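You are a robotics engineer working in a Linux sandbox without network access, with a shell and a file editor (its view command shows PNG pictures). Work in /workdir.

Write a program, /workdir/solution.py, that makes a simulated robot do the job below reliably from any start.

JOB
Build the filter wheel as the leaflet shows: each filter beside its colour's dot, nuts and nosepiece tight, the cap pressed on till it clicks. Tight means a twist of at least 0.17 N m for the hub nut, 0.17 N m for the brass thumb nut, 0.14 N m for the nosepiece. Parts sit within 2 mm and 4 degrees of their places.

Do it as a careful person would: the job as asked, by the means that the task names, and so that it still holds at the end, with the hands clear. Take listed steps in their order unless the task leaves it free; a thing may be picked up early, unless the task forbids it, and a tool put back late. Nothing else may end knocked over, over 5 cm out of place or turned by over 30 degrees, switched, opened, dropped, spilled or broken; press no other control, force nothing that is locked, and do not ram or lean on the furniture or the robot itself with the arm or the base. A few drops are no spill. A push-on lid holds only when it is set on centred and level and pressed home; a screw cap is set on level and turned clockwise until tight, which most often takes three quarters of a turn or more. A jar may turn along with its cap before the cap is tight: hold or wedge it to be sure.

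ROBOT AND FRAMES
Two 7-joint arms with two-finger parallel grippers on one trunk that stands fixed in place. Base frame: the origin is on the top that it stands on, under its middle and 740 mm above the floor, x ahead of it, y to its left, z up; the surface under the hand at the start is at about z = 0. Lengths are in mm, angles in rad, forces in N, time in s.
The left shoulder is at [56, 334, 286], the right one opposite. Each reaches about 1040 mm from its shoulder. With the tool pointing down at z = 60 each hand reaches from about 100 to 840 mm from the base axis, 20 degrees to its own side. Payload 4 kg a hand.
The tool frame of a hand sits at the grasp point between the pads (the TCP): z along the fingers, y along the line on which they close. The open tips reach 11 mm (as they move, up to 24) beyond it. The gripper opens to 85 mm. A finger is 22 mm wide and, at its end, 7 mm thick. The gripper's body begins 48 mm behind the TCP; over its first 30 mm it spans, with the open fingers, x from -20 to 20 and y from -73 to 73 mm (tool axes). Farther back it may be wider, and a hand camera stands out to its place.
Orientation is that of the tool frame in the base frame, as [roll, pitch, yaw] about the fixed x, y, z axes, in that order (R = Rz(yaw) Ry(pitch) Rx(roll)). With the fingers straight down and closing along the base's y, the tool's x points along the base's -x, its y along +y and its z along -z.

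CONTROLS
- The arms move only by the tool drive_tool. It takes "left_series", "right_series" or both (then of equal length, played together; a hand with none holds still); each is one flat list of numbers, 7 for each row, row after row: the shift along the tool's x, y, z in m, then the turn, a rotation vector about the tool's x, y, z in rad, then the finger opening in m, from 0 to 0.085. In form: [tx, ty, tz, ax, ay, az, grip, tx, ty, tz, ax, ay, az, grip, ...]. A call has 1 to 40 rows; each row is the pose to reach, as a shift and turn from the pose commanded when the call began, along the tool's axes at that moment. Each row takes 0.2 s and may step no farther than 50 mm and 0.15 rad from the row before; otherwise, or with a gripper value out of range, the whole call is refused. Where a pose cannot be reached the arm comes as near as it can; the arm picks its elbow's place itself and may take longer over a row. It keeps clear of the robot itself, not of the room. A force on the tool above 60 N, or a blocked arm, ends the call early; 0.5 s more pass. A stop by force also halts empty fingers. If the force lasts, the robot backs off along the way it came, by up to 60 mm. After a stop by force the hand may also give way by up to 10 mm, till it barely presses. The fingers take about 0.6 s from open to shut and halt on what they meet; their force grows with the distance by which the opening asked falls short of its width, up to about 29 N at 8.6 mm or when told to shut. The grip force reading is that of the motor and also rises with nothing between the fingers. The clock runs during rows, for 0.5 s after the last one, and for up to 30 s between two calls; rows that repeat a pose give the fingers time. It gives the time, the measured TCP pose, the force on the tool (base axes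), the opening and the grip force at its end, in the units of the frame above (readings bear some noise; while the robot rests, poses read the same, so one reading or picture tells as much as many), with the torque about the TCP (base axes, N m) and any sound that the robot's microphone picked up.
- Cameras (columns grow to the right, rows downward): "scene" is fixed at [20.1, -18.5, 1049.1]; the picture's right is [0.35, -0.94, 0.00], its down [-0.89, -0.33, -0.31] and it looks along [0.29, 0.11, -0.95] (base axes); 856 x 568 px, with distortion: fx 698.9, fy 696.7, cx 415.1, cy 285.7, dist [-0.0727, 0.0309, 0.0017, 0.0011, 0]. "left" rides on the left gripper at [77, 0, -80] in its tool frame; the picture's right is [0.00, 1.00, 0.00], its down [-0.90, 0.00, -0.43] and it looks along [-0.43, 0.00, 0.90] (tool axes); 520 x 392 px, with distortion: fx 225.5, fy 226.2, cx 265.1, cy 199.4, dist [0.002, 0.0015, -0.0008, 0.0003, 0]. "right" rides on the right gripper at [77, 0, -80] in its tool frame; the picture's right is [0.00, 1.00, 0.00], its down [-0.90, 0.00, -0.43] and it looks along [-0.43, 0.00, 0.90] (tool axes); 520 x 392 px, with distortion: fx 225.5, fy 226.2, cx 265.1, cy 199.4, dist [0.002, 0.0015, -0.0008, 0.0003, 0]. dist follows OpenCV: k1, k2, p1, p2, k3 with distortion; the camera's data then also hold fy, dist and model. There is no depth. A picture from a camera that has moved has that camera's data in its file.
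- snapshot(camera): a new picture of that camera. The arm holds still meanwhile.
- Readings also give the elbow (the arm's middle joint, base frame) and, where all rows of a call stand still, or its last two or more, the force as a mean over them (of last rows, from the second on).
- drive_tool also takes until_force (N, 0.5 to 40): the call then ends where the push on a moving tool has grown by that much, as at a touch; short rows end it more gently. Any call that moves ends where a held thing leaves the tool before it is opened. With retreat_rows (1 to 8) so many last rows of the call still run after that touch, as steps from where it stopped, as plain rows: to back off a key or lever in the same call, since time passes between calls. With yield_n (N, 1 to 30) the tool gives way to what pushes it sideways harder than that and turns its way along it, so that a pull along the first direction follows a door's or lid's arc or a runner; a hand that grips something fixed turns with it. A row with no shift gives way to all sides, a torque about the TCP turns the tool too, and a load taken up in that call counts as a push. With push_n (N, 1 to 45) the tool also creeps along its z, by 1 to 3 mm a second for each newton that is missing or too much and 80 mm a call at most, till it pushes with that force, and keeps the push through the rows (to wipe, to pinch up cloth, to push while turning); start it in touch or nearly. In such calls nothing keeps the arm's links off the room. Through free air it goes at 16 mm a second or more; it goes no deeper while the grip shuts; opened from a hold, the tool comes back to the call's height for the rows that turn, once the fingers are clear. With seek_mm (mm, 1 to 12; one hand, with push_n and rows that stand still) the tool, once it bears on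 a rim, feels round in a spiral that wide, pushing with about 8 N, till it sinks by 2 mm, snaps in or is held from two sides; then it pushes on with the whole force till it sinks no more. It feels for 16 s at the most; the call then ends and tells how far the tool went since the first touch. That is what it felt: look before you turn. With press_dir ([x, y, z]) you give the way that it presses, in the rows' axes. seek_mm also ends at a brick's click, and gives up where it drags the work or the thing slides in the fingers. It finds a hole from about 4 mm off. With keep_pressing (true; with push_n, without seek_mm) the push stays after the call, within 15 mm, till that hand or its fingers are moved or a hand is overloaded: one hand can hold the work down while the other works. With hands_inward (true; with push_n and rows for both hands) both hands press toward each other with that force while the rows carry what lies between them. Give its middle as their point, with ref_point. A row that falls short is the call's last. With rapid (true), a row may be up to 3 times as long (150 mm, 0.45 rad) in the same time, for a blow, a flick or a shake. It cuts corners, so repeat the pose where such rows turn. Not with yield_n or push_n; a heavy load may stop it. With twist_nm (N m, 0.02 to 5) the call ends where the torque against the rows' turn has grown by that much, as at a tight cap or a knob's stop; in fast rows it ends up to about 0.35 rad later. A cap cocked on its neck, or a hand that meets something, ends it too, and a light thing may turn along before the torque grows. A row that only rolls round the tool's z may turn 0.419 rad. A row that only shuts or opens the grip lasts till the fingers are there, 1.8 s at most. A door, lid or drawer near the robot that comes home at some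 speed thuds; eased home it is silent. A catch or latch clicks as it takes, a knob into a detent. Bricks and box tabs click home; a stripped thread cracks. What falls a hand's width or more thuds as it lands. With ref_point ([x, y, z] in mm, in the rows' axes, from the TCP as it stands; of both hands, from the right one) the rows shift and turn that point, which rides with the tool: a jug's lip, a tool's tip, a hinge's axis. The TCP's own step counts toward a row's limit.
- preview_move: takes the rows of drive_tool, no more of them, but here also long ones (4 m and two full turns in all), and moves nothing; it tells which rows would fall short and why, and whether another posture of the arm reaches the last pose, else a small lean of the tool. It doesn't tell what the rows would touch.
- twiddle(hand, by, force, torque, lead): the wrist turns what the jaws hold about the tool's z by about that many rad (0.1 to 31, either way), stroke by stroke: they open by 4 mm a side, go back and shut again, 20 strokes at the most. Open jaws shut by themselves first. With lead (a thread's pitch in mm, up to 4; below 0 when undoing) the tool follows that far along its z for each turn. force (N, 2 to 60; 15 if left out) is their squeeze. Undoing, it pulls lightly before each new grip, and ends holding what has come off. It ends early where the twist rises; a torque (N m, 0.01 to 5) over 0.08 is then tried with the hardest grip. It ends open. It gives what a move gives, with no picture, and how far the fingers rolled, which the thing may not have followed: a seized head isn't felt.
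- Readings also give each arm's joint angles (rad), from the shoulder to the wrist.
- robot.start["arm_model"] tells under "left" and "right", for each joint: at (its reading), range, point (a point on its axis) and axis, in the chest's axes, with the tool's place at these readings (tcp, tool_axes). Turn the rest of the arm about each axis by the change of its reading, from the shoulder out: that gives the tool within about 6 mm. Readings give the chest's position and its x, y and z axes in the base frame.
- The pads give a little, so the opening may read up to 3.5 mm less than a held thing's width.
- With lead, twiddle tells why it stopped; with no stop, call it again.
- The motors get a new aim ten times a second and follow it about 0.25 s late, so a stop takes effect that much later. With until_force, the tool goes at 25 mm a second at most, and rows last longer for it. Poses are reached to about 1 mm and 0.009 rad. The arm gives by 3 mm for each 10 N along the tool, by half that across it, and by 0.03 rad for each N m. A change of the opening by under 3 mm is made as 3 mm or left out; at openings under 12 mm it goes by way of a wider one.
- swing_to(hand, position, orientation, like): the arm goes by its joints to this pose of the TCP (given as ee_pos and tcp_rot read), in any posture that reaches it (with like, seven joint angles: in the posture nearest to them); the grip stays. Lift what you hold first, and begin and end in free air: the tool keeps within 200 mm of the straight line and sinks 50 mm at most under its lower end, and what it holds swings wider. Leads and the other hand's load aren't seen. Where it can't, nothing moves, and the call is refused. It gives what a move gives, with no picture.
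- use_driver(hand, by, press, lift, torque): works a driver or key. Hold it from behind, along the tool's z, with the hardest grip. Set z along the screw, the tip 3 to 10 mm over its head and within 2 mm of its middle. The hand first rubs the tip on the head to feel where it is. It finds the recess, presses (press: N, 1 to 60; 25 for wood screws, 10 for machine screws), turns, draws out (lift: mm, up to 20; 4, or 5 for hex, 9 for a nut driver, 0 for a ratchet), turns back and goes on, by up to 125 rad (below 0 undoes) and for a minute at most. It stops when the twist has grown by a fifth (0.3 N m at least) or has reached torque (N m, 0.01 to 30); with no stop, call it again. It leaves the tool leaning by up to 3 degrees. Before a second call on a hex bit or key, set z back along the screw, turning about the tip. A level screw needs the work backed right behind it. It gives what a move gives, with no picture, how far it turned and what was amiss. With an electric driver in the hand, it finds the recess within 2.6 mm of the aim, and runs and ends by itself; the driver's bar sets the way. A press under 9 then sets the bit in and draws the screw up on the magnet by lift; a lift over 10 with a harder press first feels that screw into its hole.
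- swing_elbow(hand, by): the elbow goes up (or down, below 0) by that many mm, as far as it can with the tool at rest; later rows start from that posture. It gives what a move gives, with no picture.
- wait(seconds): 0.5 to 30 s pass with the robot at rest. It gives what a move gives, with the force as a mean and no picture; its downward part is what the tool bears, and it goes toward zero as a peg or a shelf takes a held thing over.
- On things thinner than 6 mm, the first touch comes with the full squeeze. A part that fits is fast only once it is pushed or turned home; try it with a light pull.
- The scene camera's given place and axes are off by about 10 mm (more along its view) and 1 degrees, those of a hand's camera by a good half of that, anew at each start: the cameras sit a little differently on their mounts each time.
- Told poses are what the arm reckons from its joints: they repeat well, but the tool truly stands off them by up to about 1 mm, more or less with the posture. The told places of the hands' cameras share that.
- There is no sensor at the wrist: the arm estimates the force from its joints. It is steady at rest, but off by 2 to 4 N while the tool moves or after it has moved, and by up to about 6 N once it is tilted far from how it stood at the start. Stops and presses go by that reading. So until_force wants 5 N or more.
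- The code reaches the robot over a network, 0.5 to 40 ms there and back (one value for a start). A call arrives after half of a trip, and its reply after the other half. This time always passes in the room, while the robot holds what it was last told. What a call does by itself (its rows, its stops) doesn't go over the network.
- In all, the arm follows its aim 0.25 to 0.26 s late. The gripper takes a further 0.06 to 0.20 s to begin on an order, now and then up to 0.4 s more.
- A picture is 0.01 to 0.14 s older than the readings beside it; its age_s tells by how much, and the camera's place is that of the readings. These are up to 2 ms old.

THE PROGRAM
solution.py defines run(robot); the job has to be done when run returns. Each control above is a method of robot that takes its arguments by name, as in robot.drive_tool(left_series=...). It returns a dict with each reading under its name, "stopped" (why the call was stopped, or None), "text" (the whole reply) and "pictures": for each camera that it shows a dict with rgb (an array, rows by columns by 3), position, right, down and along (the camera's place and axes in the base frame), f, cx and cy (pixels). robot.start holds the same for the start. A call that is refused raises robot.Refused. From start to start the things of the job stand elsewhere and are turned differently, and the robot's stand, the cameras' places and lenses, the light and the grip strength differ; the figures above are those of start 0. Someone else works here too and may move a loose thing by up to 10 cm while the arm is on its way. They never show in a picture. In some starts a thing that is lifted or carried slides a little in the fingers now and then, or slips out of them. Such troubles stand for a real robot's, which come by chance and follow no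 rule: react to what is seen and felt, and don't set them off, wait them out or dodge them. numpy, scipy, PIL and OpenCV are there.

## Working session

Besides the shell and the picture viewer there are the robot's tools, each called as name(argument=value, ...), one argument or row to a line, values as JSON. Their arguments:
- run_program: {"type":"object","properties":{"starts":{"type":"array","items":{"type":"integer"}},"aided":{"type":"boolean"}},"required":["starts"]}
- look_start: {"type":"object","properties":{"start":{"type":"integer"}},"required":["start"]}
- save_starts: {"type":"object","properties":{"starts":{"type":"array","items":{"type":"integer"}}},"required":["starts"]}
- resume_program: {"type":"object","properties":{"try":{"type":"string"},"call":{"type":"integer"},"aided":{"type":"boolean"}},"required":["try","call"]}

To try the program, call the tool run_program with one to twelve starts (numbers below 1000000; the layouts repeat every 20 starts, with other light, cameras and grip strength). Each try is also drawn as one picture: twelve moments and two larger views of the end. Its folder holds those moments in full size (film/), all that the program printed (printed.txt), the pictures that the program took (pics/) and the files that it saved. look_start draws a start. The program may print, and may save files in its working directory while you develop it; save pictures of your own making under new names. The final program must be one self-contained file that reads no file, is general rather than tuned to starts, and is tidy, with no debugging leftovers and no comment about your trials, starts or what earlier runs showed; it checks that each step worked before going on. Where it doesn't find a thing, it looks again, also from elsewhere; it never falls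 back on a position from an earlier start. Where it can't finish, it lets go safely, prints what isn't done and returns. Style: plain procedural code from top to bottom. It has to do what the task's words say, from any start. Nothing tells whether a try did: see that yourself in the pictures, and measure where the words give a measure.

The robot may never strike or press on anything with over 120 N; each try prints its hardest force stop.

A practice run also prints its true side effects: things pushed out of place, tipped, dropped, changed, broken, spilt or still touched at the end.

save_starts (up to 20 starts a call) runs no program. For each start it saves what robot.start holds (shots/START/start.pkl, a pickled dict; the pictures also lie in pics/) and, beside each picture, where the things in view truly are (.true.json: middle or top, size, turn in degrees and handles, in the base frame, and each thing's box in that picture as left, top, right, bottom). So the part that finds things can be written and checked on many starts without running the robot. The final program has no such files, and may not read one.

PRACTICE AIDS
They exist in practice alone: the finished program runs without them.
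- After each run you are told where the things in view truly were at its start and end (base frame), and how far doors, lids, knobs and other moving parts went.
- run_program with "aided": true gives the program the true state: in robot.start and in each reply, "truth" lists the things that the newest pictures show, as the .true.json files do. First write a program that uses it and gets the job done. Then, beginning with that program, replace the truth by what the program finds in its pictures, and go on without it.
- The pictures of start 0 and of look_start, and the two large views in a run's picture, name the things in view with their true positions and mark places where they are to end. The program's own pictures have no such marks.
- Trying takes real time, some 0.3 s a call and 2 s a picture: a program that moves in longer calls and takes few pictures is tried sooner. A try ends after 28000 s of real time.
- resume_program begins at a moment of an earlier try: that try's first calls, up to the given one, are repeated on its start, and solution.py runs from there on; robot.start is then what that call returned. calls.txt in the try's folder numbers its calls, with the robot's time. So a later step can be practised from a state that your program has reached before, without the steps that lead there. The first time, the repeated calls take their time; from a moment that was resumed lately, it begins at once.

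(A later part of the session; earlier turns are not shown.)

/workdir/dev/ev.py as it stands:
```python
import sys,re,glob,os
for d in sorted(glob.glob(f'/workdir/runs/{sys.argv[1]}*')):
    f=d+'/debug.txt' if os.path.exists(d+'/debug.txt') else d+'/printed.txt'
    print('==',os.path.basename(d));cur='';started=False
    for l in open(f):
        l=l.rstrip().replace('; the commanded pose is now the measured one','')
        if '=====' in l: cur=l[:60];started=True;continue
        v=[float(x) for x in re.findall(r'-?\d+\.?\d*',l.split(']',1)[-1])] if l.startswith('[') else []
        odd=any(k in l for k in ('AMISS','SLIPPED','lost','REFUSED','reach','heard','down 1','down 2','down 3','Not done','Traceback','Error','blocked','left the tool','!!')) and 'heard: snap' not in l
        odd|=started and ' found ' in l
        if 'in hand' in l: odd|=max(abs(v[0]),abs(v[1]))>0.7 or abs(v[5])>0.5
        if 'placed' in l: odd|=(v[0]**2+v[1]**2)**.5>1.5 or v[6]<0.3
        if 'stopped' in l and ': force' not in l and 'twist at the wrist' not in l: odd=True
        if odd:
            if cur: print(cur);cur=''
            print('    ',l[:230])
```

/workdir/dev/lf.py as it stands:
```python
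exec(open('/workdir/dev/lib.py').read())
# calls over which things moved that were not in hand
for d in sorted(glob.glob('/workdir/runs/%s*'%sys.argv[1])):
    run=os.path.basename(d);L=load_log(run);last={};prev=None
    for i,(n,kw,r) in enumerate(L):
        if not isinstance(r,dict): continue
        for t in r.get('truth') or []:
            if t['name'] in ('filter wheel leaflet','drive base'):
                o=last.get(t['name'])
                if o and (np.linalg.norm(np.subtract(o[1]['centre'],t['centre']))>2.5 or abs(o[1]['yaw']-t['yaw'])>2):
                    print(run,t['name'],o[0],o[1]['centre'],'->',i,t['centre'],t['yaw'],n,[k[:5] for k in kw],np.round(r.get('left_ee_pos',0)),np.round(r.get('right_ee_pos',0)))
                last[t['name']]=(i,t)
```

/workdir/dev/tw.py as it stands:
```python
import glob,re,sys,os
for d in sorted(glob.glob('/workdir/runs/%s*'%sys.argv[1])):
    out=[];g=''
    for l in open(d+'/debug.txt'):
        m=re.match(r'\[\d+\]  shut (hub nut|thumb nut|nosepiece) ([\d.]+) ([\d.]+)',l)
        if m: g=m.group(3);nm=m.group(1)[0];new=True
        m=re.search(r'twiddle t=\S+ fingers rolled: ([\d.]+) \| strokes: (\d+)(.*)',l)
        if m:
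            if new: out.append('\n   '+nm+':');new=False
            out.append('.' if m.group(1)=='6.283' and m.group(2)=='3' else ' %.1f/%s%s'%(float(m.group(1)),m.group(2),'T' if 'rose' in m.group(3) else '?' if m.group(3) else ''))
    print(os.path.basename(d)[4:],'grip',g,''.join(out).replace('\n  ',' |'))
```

run_program(
  starts=[96,97,98,99,100,101,102,104],
  aided=true,
)

```text
start 96: the program ran to its end; ended at 1453 s after 434 calls; force stops 0; side effects: none; picture: runs/025_start96/film.png
truly, at the start (base frame, mm): drive base middle [245.0, 9.0, 31.0], turned 164.0 degrees; filter carousel middle [454.0, 193.0, 9.0], turned -87.0 degrees; red filter middle [242.0, 218.0, 8.0], turned -100.0 degrees; orange filter middle [294.0, 188.0, 8.0], turned 72.0 degrees; yellow filter middle [380.0, 352.0, 8.0], turned 61.0 degrees; green filter middle [234.0, 144.0, 8.0], turned 35.0 degrees; blue filter middle [242.0, 271.0, 8.0], turned 173.0 degrees; purple filter middle [360.0, 205.0, 8.0], turned -73.0 degrees; black keeper plate middle [268.0, -175.0, 7.0], turned -84.0 degrees; red wheel cover middle [459.0, -21.0, 24.0], turned 81.0 degrees; hub nut middle [162.0, -249.0, 6.0], turned -117.0 degrees; brass thumb nut middle [364.0, -197.0, 6.0], turned 108.0 degrees; brass thumb nut middle [286.0, -367.0, 6.0], turned 22.0 degrees; nosepiece middle [498.0, 315.0, 20.0], turned 133.0 degrees; yellow dust cap middle [401.0, -309.0, 7.0], turned -34.0 degrees; filter wheel leaflet middle [649.0, 67.0, 133.0], turned -89.0 degrees
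truly, at the end (base frame, mm): drive base middle [244.0, 10.0, 31.0], turned 163.0 degrees; red filter middle [256.0, 49.0, 29.0], turned -147.0 degrees; black keeper plate middle [245.0, 10.0, 44.0], turned 163.0 degrees; red wheel cover middle [244.0, 10.0, 42.0], turned 163.0 degrees; brass thumb nut middle [175.0, 30.0, 52.0], turned 104.0 degrees; brass thumb nut middle [313.0, -11.0, 52.0], turned 83.0 degrees; nosepiece middle [256.0, 48.0, 67.0], turned 103.0 degrees; yellow dust cap middle [256.0, 48.0, 83.0], turned 24.0 degrees
cpu 67.4

start 97: the program ran to its end; ended at 1890 s after 556 calls; force stops 0; side effects: none; picture: runs/025_start97/film.png
truly, at the start (base frame, mm): drive base middle [378.0, -53.0, 31.0], turned -54.0 degrees; filter carousel middle [408.0, 143.0, 9.0], turned -73.0 degrees; red filter middle [197.0, 188.0, 8.0], turned -83.0 degrees; orange filter middle [221.0, -49.0, 8.0], turned 0.0 degrees; yellow filter middle [410.0, 258.0, 8.0], turned 98.0 degrees; green filter middle [192.0, 129.0, 8.0], turned 39.0 degrees; blue filter middle [273.0, 343.0, 8.0], turned 150.0 degrees; purple filter middle [291.0, 185.0, 8.0], turned -115.0 degrees; red wheel cover middle [398.0, -263.0, 24.0], turned -94.0 degrees; hub nut middle [252.0, -386.0, 6.0], turned 79.0 degrees; brass thumb nut middle [295.0, -243.0, 6.0], turned -75.0 degrees; brass thumb nut middle [299.0, -431.0, 6.0], turned -79.0 degrees; nosepiece middle [497.0, 290.0, 20.0], turned 58.0 degrees; yellow dust cap middle [492.0, -393.0, 7.0], turned 9.0 degrees; filter wheel leaflet middle [609.0, -50.0, 133.0], turned -90.0 degrees
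truly, at the end (base frame, mm): drive base middle [378.0, -53.0, 31.0], turned -54.0 degrees; red filter middle [345.0, -76.0, 29.0], turned -123.0 degrees; black keeper plate middle [377.0, -53.0, 44.0], turned -55.0 degrees; red wheel cover middle [378.0, -53.0, 42.0], turned -54.0 degrees; brass thumb nut middle [336.0, 6.0, 52.0], turned -48.0 degrees; brass thumb nut middle [419.0, -111.0, 52.0], turned -54.0 degrees; nosepiece middle [346.0, -76.0, 67.0], turned 49.0 degrees; yellow dust cap middle [346.0, -76.0, 83.0], turned 46.0 degrees
cpu 79.5

start 98: the program ran to its end; ended at 1742 s after 526 calls; force stops 0; side effects: none; picture: runs/025_start98/film.png
truly, at the start (base frame, mm): drive base middle [336.0, -9.0, 31.0], turned 171.0 degrees; filter carousel middle [419.0, 201.0, 9.0], turned -119.0 degrees; red filter middle [270.0, 282.0, 8.0], turned 135.0 degrees; orange filter middle [201.0, 70.0, 8.0], turned -75.0 degrees; yellow filter middle [452.0, 356.0, 8.0], turned 50.0 degrees; blue filter middle [176.0, 321.0, 8.0], turned -78.0 degrees; purple filter middle [240.0, 158.0, 8.0], turned -103.0 degrees; black keeper plate middle [196.0, -190.0, 7.0], turned 18.0 degrees; red wheel cover middle [419.0, -231.0, 24.0], turned -89.0 degrees; hub nut middle [307.0, -228.0, 6.0], turned -105.0 degrees; brass thumb nut middle [311.0, -289.0, 6.0], turned 115.0 degrees; brass thumb nut middle [334.0, -398.0, 6.0], turned 125.0 degrees; nosepiece middle [356.0, 426.0, 20.0], turned -113.0 degrees; yellow dust cap middle [414.0, -452.0, 7.0], turned 27.0 degrees; filter wheel leaflet middle [609.0, 0.0, 133.0], turned -90.0 degrees
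truly, at the end (base frame, mm): drive base middle [336.0, -9.0, 31.0], turned 171.0 degrees; red filter middle [343.0, 31.0, 29.0], turned 111.0 degrees; black keeper plate middle [336.0, -9.0, 44.0], turned 171.0 degrees; red wheel cover middle [337.0, -10.0, 42.0], turned 171.0 degrees; brass thumb nut middle [265.0, 2.0, 52.0], turned 42.0 degrees; brass thumb nut middle [407.0, -21.0, 52.0], turned 93.0 degrees; nosepiece middle [343.0, 30.0, 67.0], turned 149.0 degrees; yellow dust cap middle [343.0, 30.0, 83.0], turned 35.0 degrees
cpu 78.2

start 99: the program ran to its end; ended at 1738 s after 449 calls; force stops 0; side effects: none; picture: runs/025_start99/film.png
truly, at the start (base frame, mm): drive base middle [307.0, 57.0, 31.0], turned 23.0 degrees; filter carousel middle [471.0, 246.0, 9.0], turned -74.0 degrees; red filter middle [153.0, 214.0, 8.0], turned 179.0 degrees; orange filter middle [335.0, 202.0, 8.0], turned -146.0 degrees; yellow filter middle [477.0, 355.0, 8.0], turned 79.0 degrees; green filter middle [231.0, 208.0, 8.0], turned -54.0 degrees; blue filter middle [345.0, 373.0, 8.0], turned 122.0 degrees; purple filter middle [319.0, 258.0, 8.0], turned -131.0 degrees; black keeper plate middle [201.0, -143.0, 7.0], turned 105.0 degrees; red wheel cover middle [433.0, -144.0, 24.0], turned -91.0 degrees; hub nut middle [237.0, -333.0, 6.0], turned -124.0 degrees; brass thumb nut middle [338.0, -292.0, 6.0], turned -68.0 degrees; brass thumb nut middle [312.0, -343.0, 6.0], turned -104.0 degrees; nosepiece middle [383.0, 436.0, 20.0], turned 14.0 degrees; yellow dust cap middle [488.0, -341.0, 7.0], turned 48.0 degrees; filter wheel leaflet middle [659.0, 50.0, 133.0], turned -90.0 degrees
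truly, at the end (base frame, mm): drive base middle [306.0, 57.0, 31.0], turned 24.0 degrees; red filter middle [322.0, 20.0, 29.0], turned 173.0 degrees; black keeper plate middle [306.0, 57.0, 44.0], turned 23.0 degrees; red wheel cover middle [306.0, 57.0, 42.0], turned 24.0 degrees; brass thumb nut middle [372.0, 86.0, 52.0], turned -104.0 degrees; brass thumb nut middle [240.0, 29.0, 52.0], turned -82.0 degrees; nosepiece middle [322.0, 20.0, 67.0], turned -66.0 degrees; yellow dust cap middle [322.0, 20.0, 83.0], turned 27.0 degrees
cpu 64.7

start 100: the program ran to its end; ended at 1607 s after 483 calls; force stops 0; side effects: none; picture: runs/025_start100/film.png
truly, at the start (base frame, mm): drive base middle [413.0, 75.0, 31.0], turned 7.0 degrees; filter carousel middle [448.0, 281.0, 9.0], turned -66.0 degrees; orange filter middle [331.0, 207.0, 8.0], turned 76.0 degrees; yellow filter middle [300.0, 408.0, 8.0], turned -97.0 degrees; green filter middle [216.0, 222.0, 8.0], turned -153.0 degrees; blue filter middle [233.0, 335.0, 8.0], turned 31.0 degrees; purple filter middle [301.0, 276.0, 8.0], turned 107.0 degrees; black keeper plate middle [228.0, -321.0, 7.0], turned 101.0 degrees; red wheel cover middle [455.0, -143.0, 24.0], turned -87.0 degrees; hub nut middle [169.0, -148.0, 6.0], turned -63.0 degrees; brass thumb nut middle [317.0, -145.0, 6.0], turned -57.0 degrees; brass thumb nut middle [360.0, -242.0, 6.0], turned 9.0 degrees; nosepiece middle [403.0, 454.0, 20.0], turned 169.0 degrees; yellow dust cap middle [348.0, -317.0, 7.0], turned -149.0 degrees; filter wheel leaflet middle [652.0, 76.0, 133.0], turned -88.0 degrees
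truly, at the end (base frame, mm): drive base middle [413.0, 74.0, 31.0], turned 7.0 degrees; red filter middle [418.0, 35.0, 29.0], turned -4.0 degrees; black keeper plate middle [413.0, 75.0, 44.0], turned 7.0 degrees; red wheel cover middle [413.0, 75.0, 42.0], turned 7.0 degrees; brass thumb nut middle [484.0, 83.0, 52.0], turned -99.0 degrees; brass thumb nut middle [341.0, 66.0, 52.0], turned -16.0 degrees; nosepiece middle [417.0, 35.0, 67.0], turned 88.0 degrees; yellow dust cap middle [417.0, 35.0, 83.0], turned -97.0 degrees
cpu 80.9

start 101: the program ran to its end; ended at 1460 s after 439 calls; force stops 0; side effects: none; picture: runs/025_start101/film.png
truly, at the start (base frame, mm): drive base middle [402.0, -40.0, 31.0], turned -76.0 degrees; filter carousel middle [443.0, 160.0, 9.0], turned 90.0 degrees; red filter middle [259.0, 152.0, 8.0], turned -121.0 degrees; orange filter middle [317.0, 111.0, 8.0], turned -12.0 degrees; yellow filter middle [293.0, 257.0, 8.0], turned 158.0 degrees; green filter middle [226.0, -69.0, 8.0], turned -137.0 degrees; blue filter middle [145.0, 115.0, 8.0], turned 26.0 degrees; purple filter middle [348.0, 245.0, 8.0], turned 128.0 degrees; black keeper plate middle [190.0, -223.0, 7.0], turned 165.0 degrees; red wheel cover middle [446.0, -249.0, 24.0], turned -91.0 degrees; brass thumb nut middle [290.0, -360.0, 6.0], turned -101.0 degrees; brass thumb nut middle [343.0, -385.0, 6.0], turned -82.0 degrees; nosepiece middle [394.0, 310.0, 20.0], turned 77.0 degrees; yellow dust cap middle [359.0, -503.0, 7.0], turned -143.0 degrees; filter wheel leaflet middle [650.0, -37.0, 133.0], turned -88.0 degrees
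truly, at the end (base frame, mm): drive base middle [403.0, -39.0, 31.0], turned -77.0 degrees; red filter middle [364.0, -49.0, 29.0], turned -122.0 degrees; black keeper plate middle [403.0, -40.0, 44.0], turned -77.0 degrees; red wheel cover middle [404.0, -39.0, 42.0], turned -77.0 degrees; brass thumb nut middle [386.0, 31.0, 52.0], turned -53.0 degrees; brass thumb nut middle [420.0, -110.0, 52.0], turned -11.0 degrees; nosepiece middle [365.0, -48.0, 67.0], turned 75.0 degrees; yellow dust cap middle [365.0, -48.0, 83.0], turned -145.0 degrees
cpu 68.0

start 102: the program ran to its end; ended at 1644 s after 451 calls; force stops 0; side effects: none; picture: runs/025_start102/film.png
truly, at the start (base frame, mm): drive base middle [410.0, 36.0, 31.0], turned 3.0 degrees; filter carousel middle [429.0, 207.0, 9.0], turned -5.0 degrees; red filter middle [120.0, 139.0, 8.0], turned -117.0 degrees; orange filter middle [162.0, 1.0, 8.0], turned -85.0 degrees; yellow filter middle [182.0, 225.0, 8.0], turned -5.0 degrees; green filter middle [218.0, 142.0, 8.0], turned -82.0 degrees; blue filter middle [264.0, 261.0, 8.0], turned -154.0 degrees; purple filter middle [334.0, 175.0, 8.0], turned -92.0 degrees; black keeper plate middle [205.0, -180.0, 7.0], turned 43.0 degrees; red wheel cover middle [404.0, -190.0, 24.0], turned -99.0 degrees; hub nut middle [320.0, -353.0, 6.0], turned -109.0 degrees; brass thumb nut middle [178.0, -290.0, 6.0], turned 73.0 degrees; brass thumb nut middle [228.0, -469.0, 6.0], turned -98.0 degrees; nosepiece middle [407.0, 377.0, 20.0], turned 150.0 degrees; yellow dust cap middle [502.0, -352.0, 7.0], turned 71.0 degrees; filter wheel leaflet middle [609.0, 0.0, 133.0], turned -90.0 degrees
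truly, at the end (base frame, mm): drive base middle [410.0, 36.0, 31.0], turned 3.0 degrees; red filter middle [412.0, -4.0, 29.0], turned -144.0 degrees; black keeper plate middle [410.0, 36.0, 44.0], turned 2.0 degrees; red wheel cover middle [410.0, 36.0, 42.0], turned 3.0 degrees; brass thumb nut middle [482.0, 39.0, 52.0], turned 47.0 degrees; brass thumb nut middle [338.0, 33.0, 52.0], turned -11.0 degrees; nosepiece middle [412.0, -4.0, 67.0], turned 81.0 degrees; yellow dust cap middle [412.0, -4.0, 83.0], turned 118.0 degrees
cpu 67.0

start 104: the program ran to its end; ended at 1607 s after 490 calls; force stops 0; side effects: none; picture: runs/025_start104/film.png
truly, at the start (base frame, mm): drive base middle [274.0, -99.0, 31.0], turned -46.0 degrees; filter carousel middle [502.0, 328.0, 9.0], turned -85.0 degrees; red filter middle [267.0, 138.0, 8.0], turned -17.0 degrees; orange filter middle [346.0, 41.0, 8.0], turned -175.0 degrees; yellow filter middle [321.0, 322.0, 8.0], turned -122.0 degrees; green filter middle [389.0, 148.0, 8.0], turned -73.0 degrees; blue filter middle [91.0, 224.0, 8.0], turned 57.0 degrees; purple filter middle [349.0, 247.0, 8.0], turned 41.0 degrees; black keeper plate middle [186.0, -345.0, 7.0], turned -4.0 degrees; red wheel cover middle [466.0, -187.0, 24.0], turned -86.0 degrees; hub nut middle [229.0, -247.0, 6.0], turned -94.0 degrees; brass thumb nut middle [347.0, -241.0, 6.0], turned 43.0 degrees; brass thumb nut middle [337.0, -289.0, 6.0], turned -76.0 degrees; nosepiece middle [381.0, 383.0, 20.0], turned -66.0 degrees; yellow dust cap middle [641.0, -319.0, 7.0], turned 177.0 degrees; filter wheel leaflet middle [659.0, 0.0, 133.0], turned -90.0 degrees
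truly, at the end (base frame, mm): drive base middle [273.0, -99.0, 31.0], turned -46.0 degrees; red filter middle [245.0, -127.0, 29.0], turned -48.0 degrees; black keeper plate middle [274.0, -99.0, 44.0], turned -47.0 degrees; red wheel cover middle [274.0, -99.0, 42.0], turned -46.0 degrees; brass thumb nut middle [324.0, -150.0, 52.0], turned 3.0 degrees; brass thumb nut middle [223.0, -47.0, 52.0], turned 34.0 degrees; nosepiece middle [245.0, -127.0, 67.0], turned 160.0 degrees; yellow dust cap middle [245.0, -127.0, 83.0], turned -78.0 degrees
cpu 80.1
```

```bash
cd /workdir; python3 dev/tw.py 025; python3 dev/fin.py 025; python3 dev/lf.py 025; python3 dev/ev.py 025 | cut -c1-200
```

```text
start100 grip 23.7  | h:..... 5.6/4T 1.5/2 0.0/2T 1.5/2 0.3/2T 0.3/2T 0.0/2T 0.0/2T | t:..... 5.6/4T 0.2/2T 0.0/2T 1.5/3 0.0/2T 0.0/2T | t: 6.3/4 6.3/4 6.3/4 6.3/4 6.3/4 5.6/4T 0.5/2T 0.0/2T 0.0/2T | n:.. 5.6/4T 0.2/2T 0.0/2T 0.0/2T
start101 grip 43.3  | h:..... 5.7/4T 0.4/2T 0.0/2T 0.4/2T | t:..... 5.7/4T 0.5/2T 0.0/2T 0.0/2T | t:..... 5.8/6T 0.8/2T 0.0/2T 0.4/2T | n:.. 5.6/4T 0.3/2T 0.0/2T 0.0/2T
start102 grip 26.5  | h:..... 5.8/4T 0.8/2T 0.0/2T 1.5/3 0.3/2T 1.5/2 0.0/2T 0.3/2T | t:..... 5.6/4T 0.8/2T 0.0/2T 1.5/3 0.2/2T 1.5/3 0.0/2T 0.3/2T | t:..... 5.6/4T 1.5/3 0.0/2T 1.5/2 0.0/2T 1.5/3 0.0/2T 0.0/2T 0.0/2T 1.5/2 0.0/2T 0.0/2T | n:.. 5.6/4T 0.0/2T 0.0/2T 0.0/2T
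start104 grip 28.8  | h:..... 5.8/4T 1.5/2 0.4/2T 1.5/2 0.3/2T 0.3/2T 0.0/2T 0.3/2T | t:..... 5.7/4T 0.8/2T 0.0/2T 0.2/2T | t:..... 5.9/4T 1.5/3 0.0/2T 0.0/2T 0.0/2T 0.0/2T | n: 6.3/4 6.3/4 5.8/5T 0.0/2T 0.0/2T 0.0/2T
start96 grip 35.0  | h:..... 5.7/4T 0.3/2T 0.0/2T 0.0/2T | t: 6.3/4.... 5.7/4T 0.5/2T 0.0/2T 0.0/2T | t:..... 5.4/4T 0.7/2T 0.0/2T 0.0/2T | n:.. 5.6/4T 0.0/2T 0.0/2T 0.0/2T
start97 grip 19.5  | h:..... 5.6/4T 1.5/2 0.4/2T 1.5/2 0.0/2T 1.5/2 0.0/2T 0.4/2T 0.4/2T 0.4/2T | t:..... 5.7/4T 1.5/2 0.0/2T 1.5/2 0.0/2T 1.5/3 0.0/2T 1.5/3 0.0/2T 0.7/2T 0.0/2T 0.3/2T | t:..... 5.8/4T 1.5/2 0.0/2T 1.5/2 0.2/2T 1.5/3 0.2/2T 1.5/2 0.0/2T 1.5/4 0.0/2T 0.0/2T | n:.. 5.7/4T 0.3/2T 0.0/2T 0.0/2T
start98 grip 28.7  | h:..... 5.9/4T 1.5/2 0.0/2T 0.3/2T 0.0/2T 1.5/2 0.0/2T 0.3/2T | t: 6.3/4 6.3/4 6.3/4 6.3/4 6.3/4 6.3/4 0.0/2T 1.0/2T 0.0/2T 0.0/2T | t: 6.3/4 6.3/4 6.3/4 6.3/4 6.3/4 4.0/4T 1.5/2 0.0/2T 1.5/3 0.0/2T 0.0/2T 0.0/2T 0.0/2T | n:.. 5.8/4T 0.0/2T 0.0/2T 0.0/2T
start99 grip 23.2  | h:..... 5.4/4T 1.5/2 0.0/2T 1.5/3 0.2/2T 1.5/2 0.0/2T 1.5/3 0.0/2T 0.0/2T 0.2/2T 0.6/2T | t: 6.3/4 6.3/4 6.3/4 6.3/4 6.3/4 6.1/5T 1.5/2 0.0/2T 1.5/2 0.0/2T 1.5/2 0.0/2T 1.5/2 0.0/2T 0.3/2T 0.0/2T 0.4/2T | t: 6.3/4 6.3/4 6.3/4 6.3/4 6.3/4 5.4/4T 1.5/3 0.0/2T 1.5/2 0.0/2T 1.5/2 0.0/2T 0.0/2T 0.0/2T 0.0/2T | n:.. 5.7/4T 0.0/2T 0.0/2T 0.2/2T
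025_start100 carousel@483(0.0,0.0) z29 t0 yaw+0; orange@483(-1.0,0.3) z29 t0; yellow@483(-0.0,-0.1) z29 t1; green@483(0.3,0.1) z29 t1; blue@483(1.2,0.1) z29 t0; purple@483(-0.0,-0.1) z29 t2; plate@483(0.1,1.0) z44 t0 yaw+0; cover@483(0.1,1.0) z42 t0 yaw+0; nut@483(0.0,0.0) z56 t0; nosepiece@483(-0.8,0.8) z67 t0; cap@483(-0.8,0.8) z83 t0; red@483(-0.7,0.2) z29 t2
025_start101 carousel@439(1.0,-0.2) z29 t0 yaw+0; red@439(0.2,1.0) z29 t2; orange@439(0.5,0.9) z29 t2; yellow@439(-0.4,-0.0) z30 t1; green@439(0.0,-0.0) z29 t2; blue@439(-1.4,0.3) z29 t0; purple@439(0.3,0.7) z29 t0; plate@439(1.0,-0.2) z44 t0 yaw+0; cover@439(0.2,1.0) z42 t0 yaw+0; nosepiece@439(0.2,0.9) z67 t0; cap@439(0.2,0.9) z83 t0; nut@343(1.0,-0.2) z56 t0
025_start102 carousel@451(0.0,0.0) z29 t0 yaw-1; red@451(0.0,-0.1) z29 t2; orange@451(0.7,-0.6) z30 t0; yellow@451(-0.0,-0.9) z29 t0; green@451(-0.0,-1.1) z29 t0; blue@451(-0.2,-1.0) z30 t0; purple@451(-0.3,0.5) z30 t0; plate@451(0.0,0.0) z44 t0 yaw-1; cover@451(0.0,0.0) z42 t0 yaw+0; nut@451(0.0,0.0) z56 t0; nosepiece@451(-0.1,-0.0) z67 t0; cap@451(-0.1,-0.0) z83 t0
025_start104 carousel@490(0.0,0.0) z29 t0 yaw+0; red@490(-0.4,0.7) z29 t2; orange@490(0.3,0.3) z29 t1; yellow@490(0.5,0.2) z29 t1; green@490(0.3,-0.0) z29 t1; blue@490(0.0,-0.7) z30 t0; purple@490(0.5,0.2) z29 t2; plate@490(0.7,0.7) z44 t0 yaw-1; cover@490(0.7,0.7) z42 t0 yaw+0; nut@490(0.0,0.0) z56 t0; nosepiece@490(0.7,0.4) z67 t0; cap@490(0.7,0.4) z83 t0
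025_start96 carousel@434(0.0,0.0) z29 t0 yaw+0; red@434(0.8,-0.1) z29 t2; orange@434(-0.4,-0.0) z29 t2; yellow@434(-0.9,0.2) z29 t0; green@434(-0.4,0.6) z29 t2; blue@434(0.3,0.7) z29 t2; purple@434(0.0,-0.0) z29 t2; plate@434(-1.0,-0.3) z44 t0 yaw+0; cover@434(0.0,0.0) z42 t0 yaw+0; nut@434(0.0,0.0) z56 t0; nosepiece@434(-0.4,0.2) z67 t0; cap@434(-0.4,0.2) z83 t0
025_start97 carousel@556(0.0,0.0) z29 t0 yaw+0; red@556(0.2,-0.8) z29 t2; orange@556(0.2,-0.2) z29 t2; yellow@556(-0.2,-0.9) z29 t2; green@556(-0.6,-0.2) z29 t0; blue@556(-0.8,-0.1) z29 t1; purple@556(0.3,0.4) z29 t2; cover@556(0.0,0.0) z42 t0 yaw+0; nut@442(0.0,0.0) z56 t0; nosepiece@556(-0.2,0.6) z67 t0; cap@556(-0.2,0.6) z83 t0; plate@556(-0.6,-0.8) z44 t0 yaw-1
025_start98 carousel@526(0.0,0.0) z29 t0 yaw+0; red@526(0.6,-0.7) z29 t2; orange@526(-0.2,0.1) z29 t2; yellow@526(-0.1,0.7) z30 t0; blue@526(-0.2,0.1) z29 t1; purple@526(0.5,-0.5) z29 t1; plate@526(0.0,0.0) z44 t0 yaw+0; cover@526(-1.1,0.8) z42 t0 yaw+0; nut@526(0.0,0.0) z56 t0; nosepiece@526(-0.8,0.4) z67 t0; cap@526(-0.8,0.4) z83 t0; green@348(-0.5,0.2) z29 t0
025_start99 carousel@449(0.0,0.0) z29 t0 yaw-1; red@449(0.3,-0.4) z29 t1; orange@449(0.3,-0.8) z29 t1; yellow@449(-0.0,-0.6) z29 t2; green@449(0.3,-0.4) z30 t0; blue@449(-0.8,0.1) z30 t0; purple@449(-0.0,-0.6) z29 t2; plate@449(0.0,0.0) z44 t0 yaw-1; cover@449(0.0,0.0) z42 t0 yaw+0; nut@449(0.0,0.0) z56 t0; nosepiece@449(-0.4,-0.3) z67 t0; cap@449(-0.4,-0.3) z83 t0
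== 025_start100
[84] ===== red filter right 6.36 lean 0.0 twist -0.96 spot N
        #88 drive_tool t=198.1 right hand out of reach, approached as far as the arm can: row 5 (row 5: the arm would meet the robot's body; short by 12.0 mm and 0.0 rad)
[88] ===== red filter right 9.85 lean 0.0 twist 1.92 spot No
     [94]  lost at look2
[133] ===== orange filter left 4.08 lean 0.0 twist -0.08 spo
     [156]  placed orange filter [-1.13 -1.02 -1.25  0.    0.   -0.  ] 0.9
[249] ===== keeper left 6.24 lean 0.0 twist 1.26 spot None
     [271]  placed keeper [ 0.67  0.11 -0.69  0.    0.    0.12] 0.25
== 025_start101
[188] ===== keeper left 3.16 lean 0.0 twist -0.49 spot None
     [213]  placed keeper [ 0.72  0.19 -0.17  0.    0.    0.11] 0.28
== 025_start102
[188] ===== keeper left 2.26 lean 0.0 twist 0.47 spot None
     [208]  placed keeper [ 0.69 -0.03 -0.58  0.    0.    0.08] 0.24
== 025_start104
[126] ===== yellow filter left 4.3 lean 0.0 twist 0.05 spot 
     [131]  lost at look2
== 025_start96
[40] ===== carousel left 2.2 lean 0.0 twist 0.91 spot None
     [45]  lost at look2
     [54] found carousel [435.43 250.79   0.     0.     0.   -87.16] 0.99
== 025_start97
[150] ===== blue filter right 3.91 lean 0.0 twist 0.1 spot N
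     [155]  lost at look2
[235] ===== keeper left 2.57 lean 0.0 twist -1.05 spot None
        #244 drive_tool t=424.7 stopped in row 3 (left hand): the held thing left the tool
     [244]  SLIPPED keeper [ 189.83 -118.21   14.57   -0.11    0.03  150.09]
     [256] found keeper [ 190.8  -117.66    0.      0.      0.    150.84] 0.93
[259] ===== keeper left 2.56 lean 0.0 twist -1.05 spot None
     [280]  placed keeper [ 0.47 -0.06 -0.22  0.    0.   -0.  ] 0.25
[412] ===== thumb nut right 2.72 lean 0.0 twist -0.12 spot N
        #421 drive_tool t=1245.1 stopped in row 6 (right hand): the held thing left the tool
     [421]  SLIPPED thumb nut [ 285.97 -153.49   14.49   -0.16    0.14   31.68]
== 025_start98
[85] ===== orange filter right 4.02 lean 0.0 twist 0.07 spot
        #94 drive_tool t=188.2 stopped in row 6 (right hand): the held thing left the tool
     [94]  SLIPPED orange filter [228.46 -15.16  25.04  -0.     0.    -8.02]
[159] ===== purple filter left 3.86 lean 0.0 twist -0.01 spo
     [171]    in hand [ 1.31 -1.88  0.   -0.    0.    0.  ] 0.26 27.7
     [171]  AMISS
[240] ===== keeper left 3.26 lean 0.0 twist -1.25 spot None
     [265]  placed keeper [ 0.33  0.22 -0.72  0.    0.   -0.35] 0.28
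[310] ===== cover right 2.43 lean 0.0 twist 1.04 spot None
     [323]    in hand [ 0.35  0.82  0.    0.    0.   -0.99] 0.26 33.5
     [323]  AMISS
     [336] found cover [ 329.82  200.43    0.      0.      0.   -103.05] 0.86
[396] ===== thumb nut right 2.29 lean 0.0 twist -0.04 spot N
        #405 drive_tool t=1144.5 stopped in row 14 (right hand): the held thing left the tool
     [405]  SLIPPED thumb nut [ 343.09 -217.34   14.12   -0.15    0.16    2.29]
[423] ===== thumb nut right 2.22 lean 0.0 twist 0.0 spot Non
     [449]  ran down 3.98 True 0.77
== 025_start99
[194] ===== keeper left 2.33 lean 0.0 twist 1.02 spot None
     [214]  placed keeper [ 0.22 -0.11 -0.56  0.    0.   -0.35] 0.21
[340] ===== thumb nut right 2.09 lean 0.0 twist 0.03 spot No
     [391]  placed thumb nut [-1.58 -0.13 -1.81  0.    0.   -0.  ] 0.79
```

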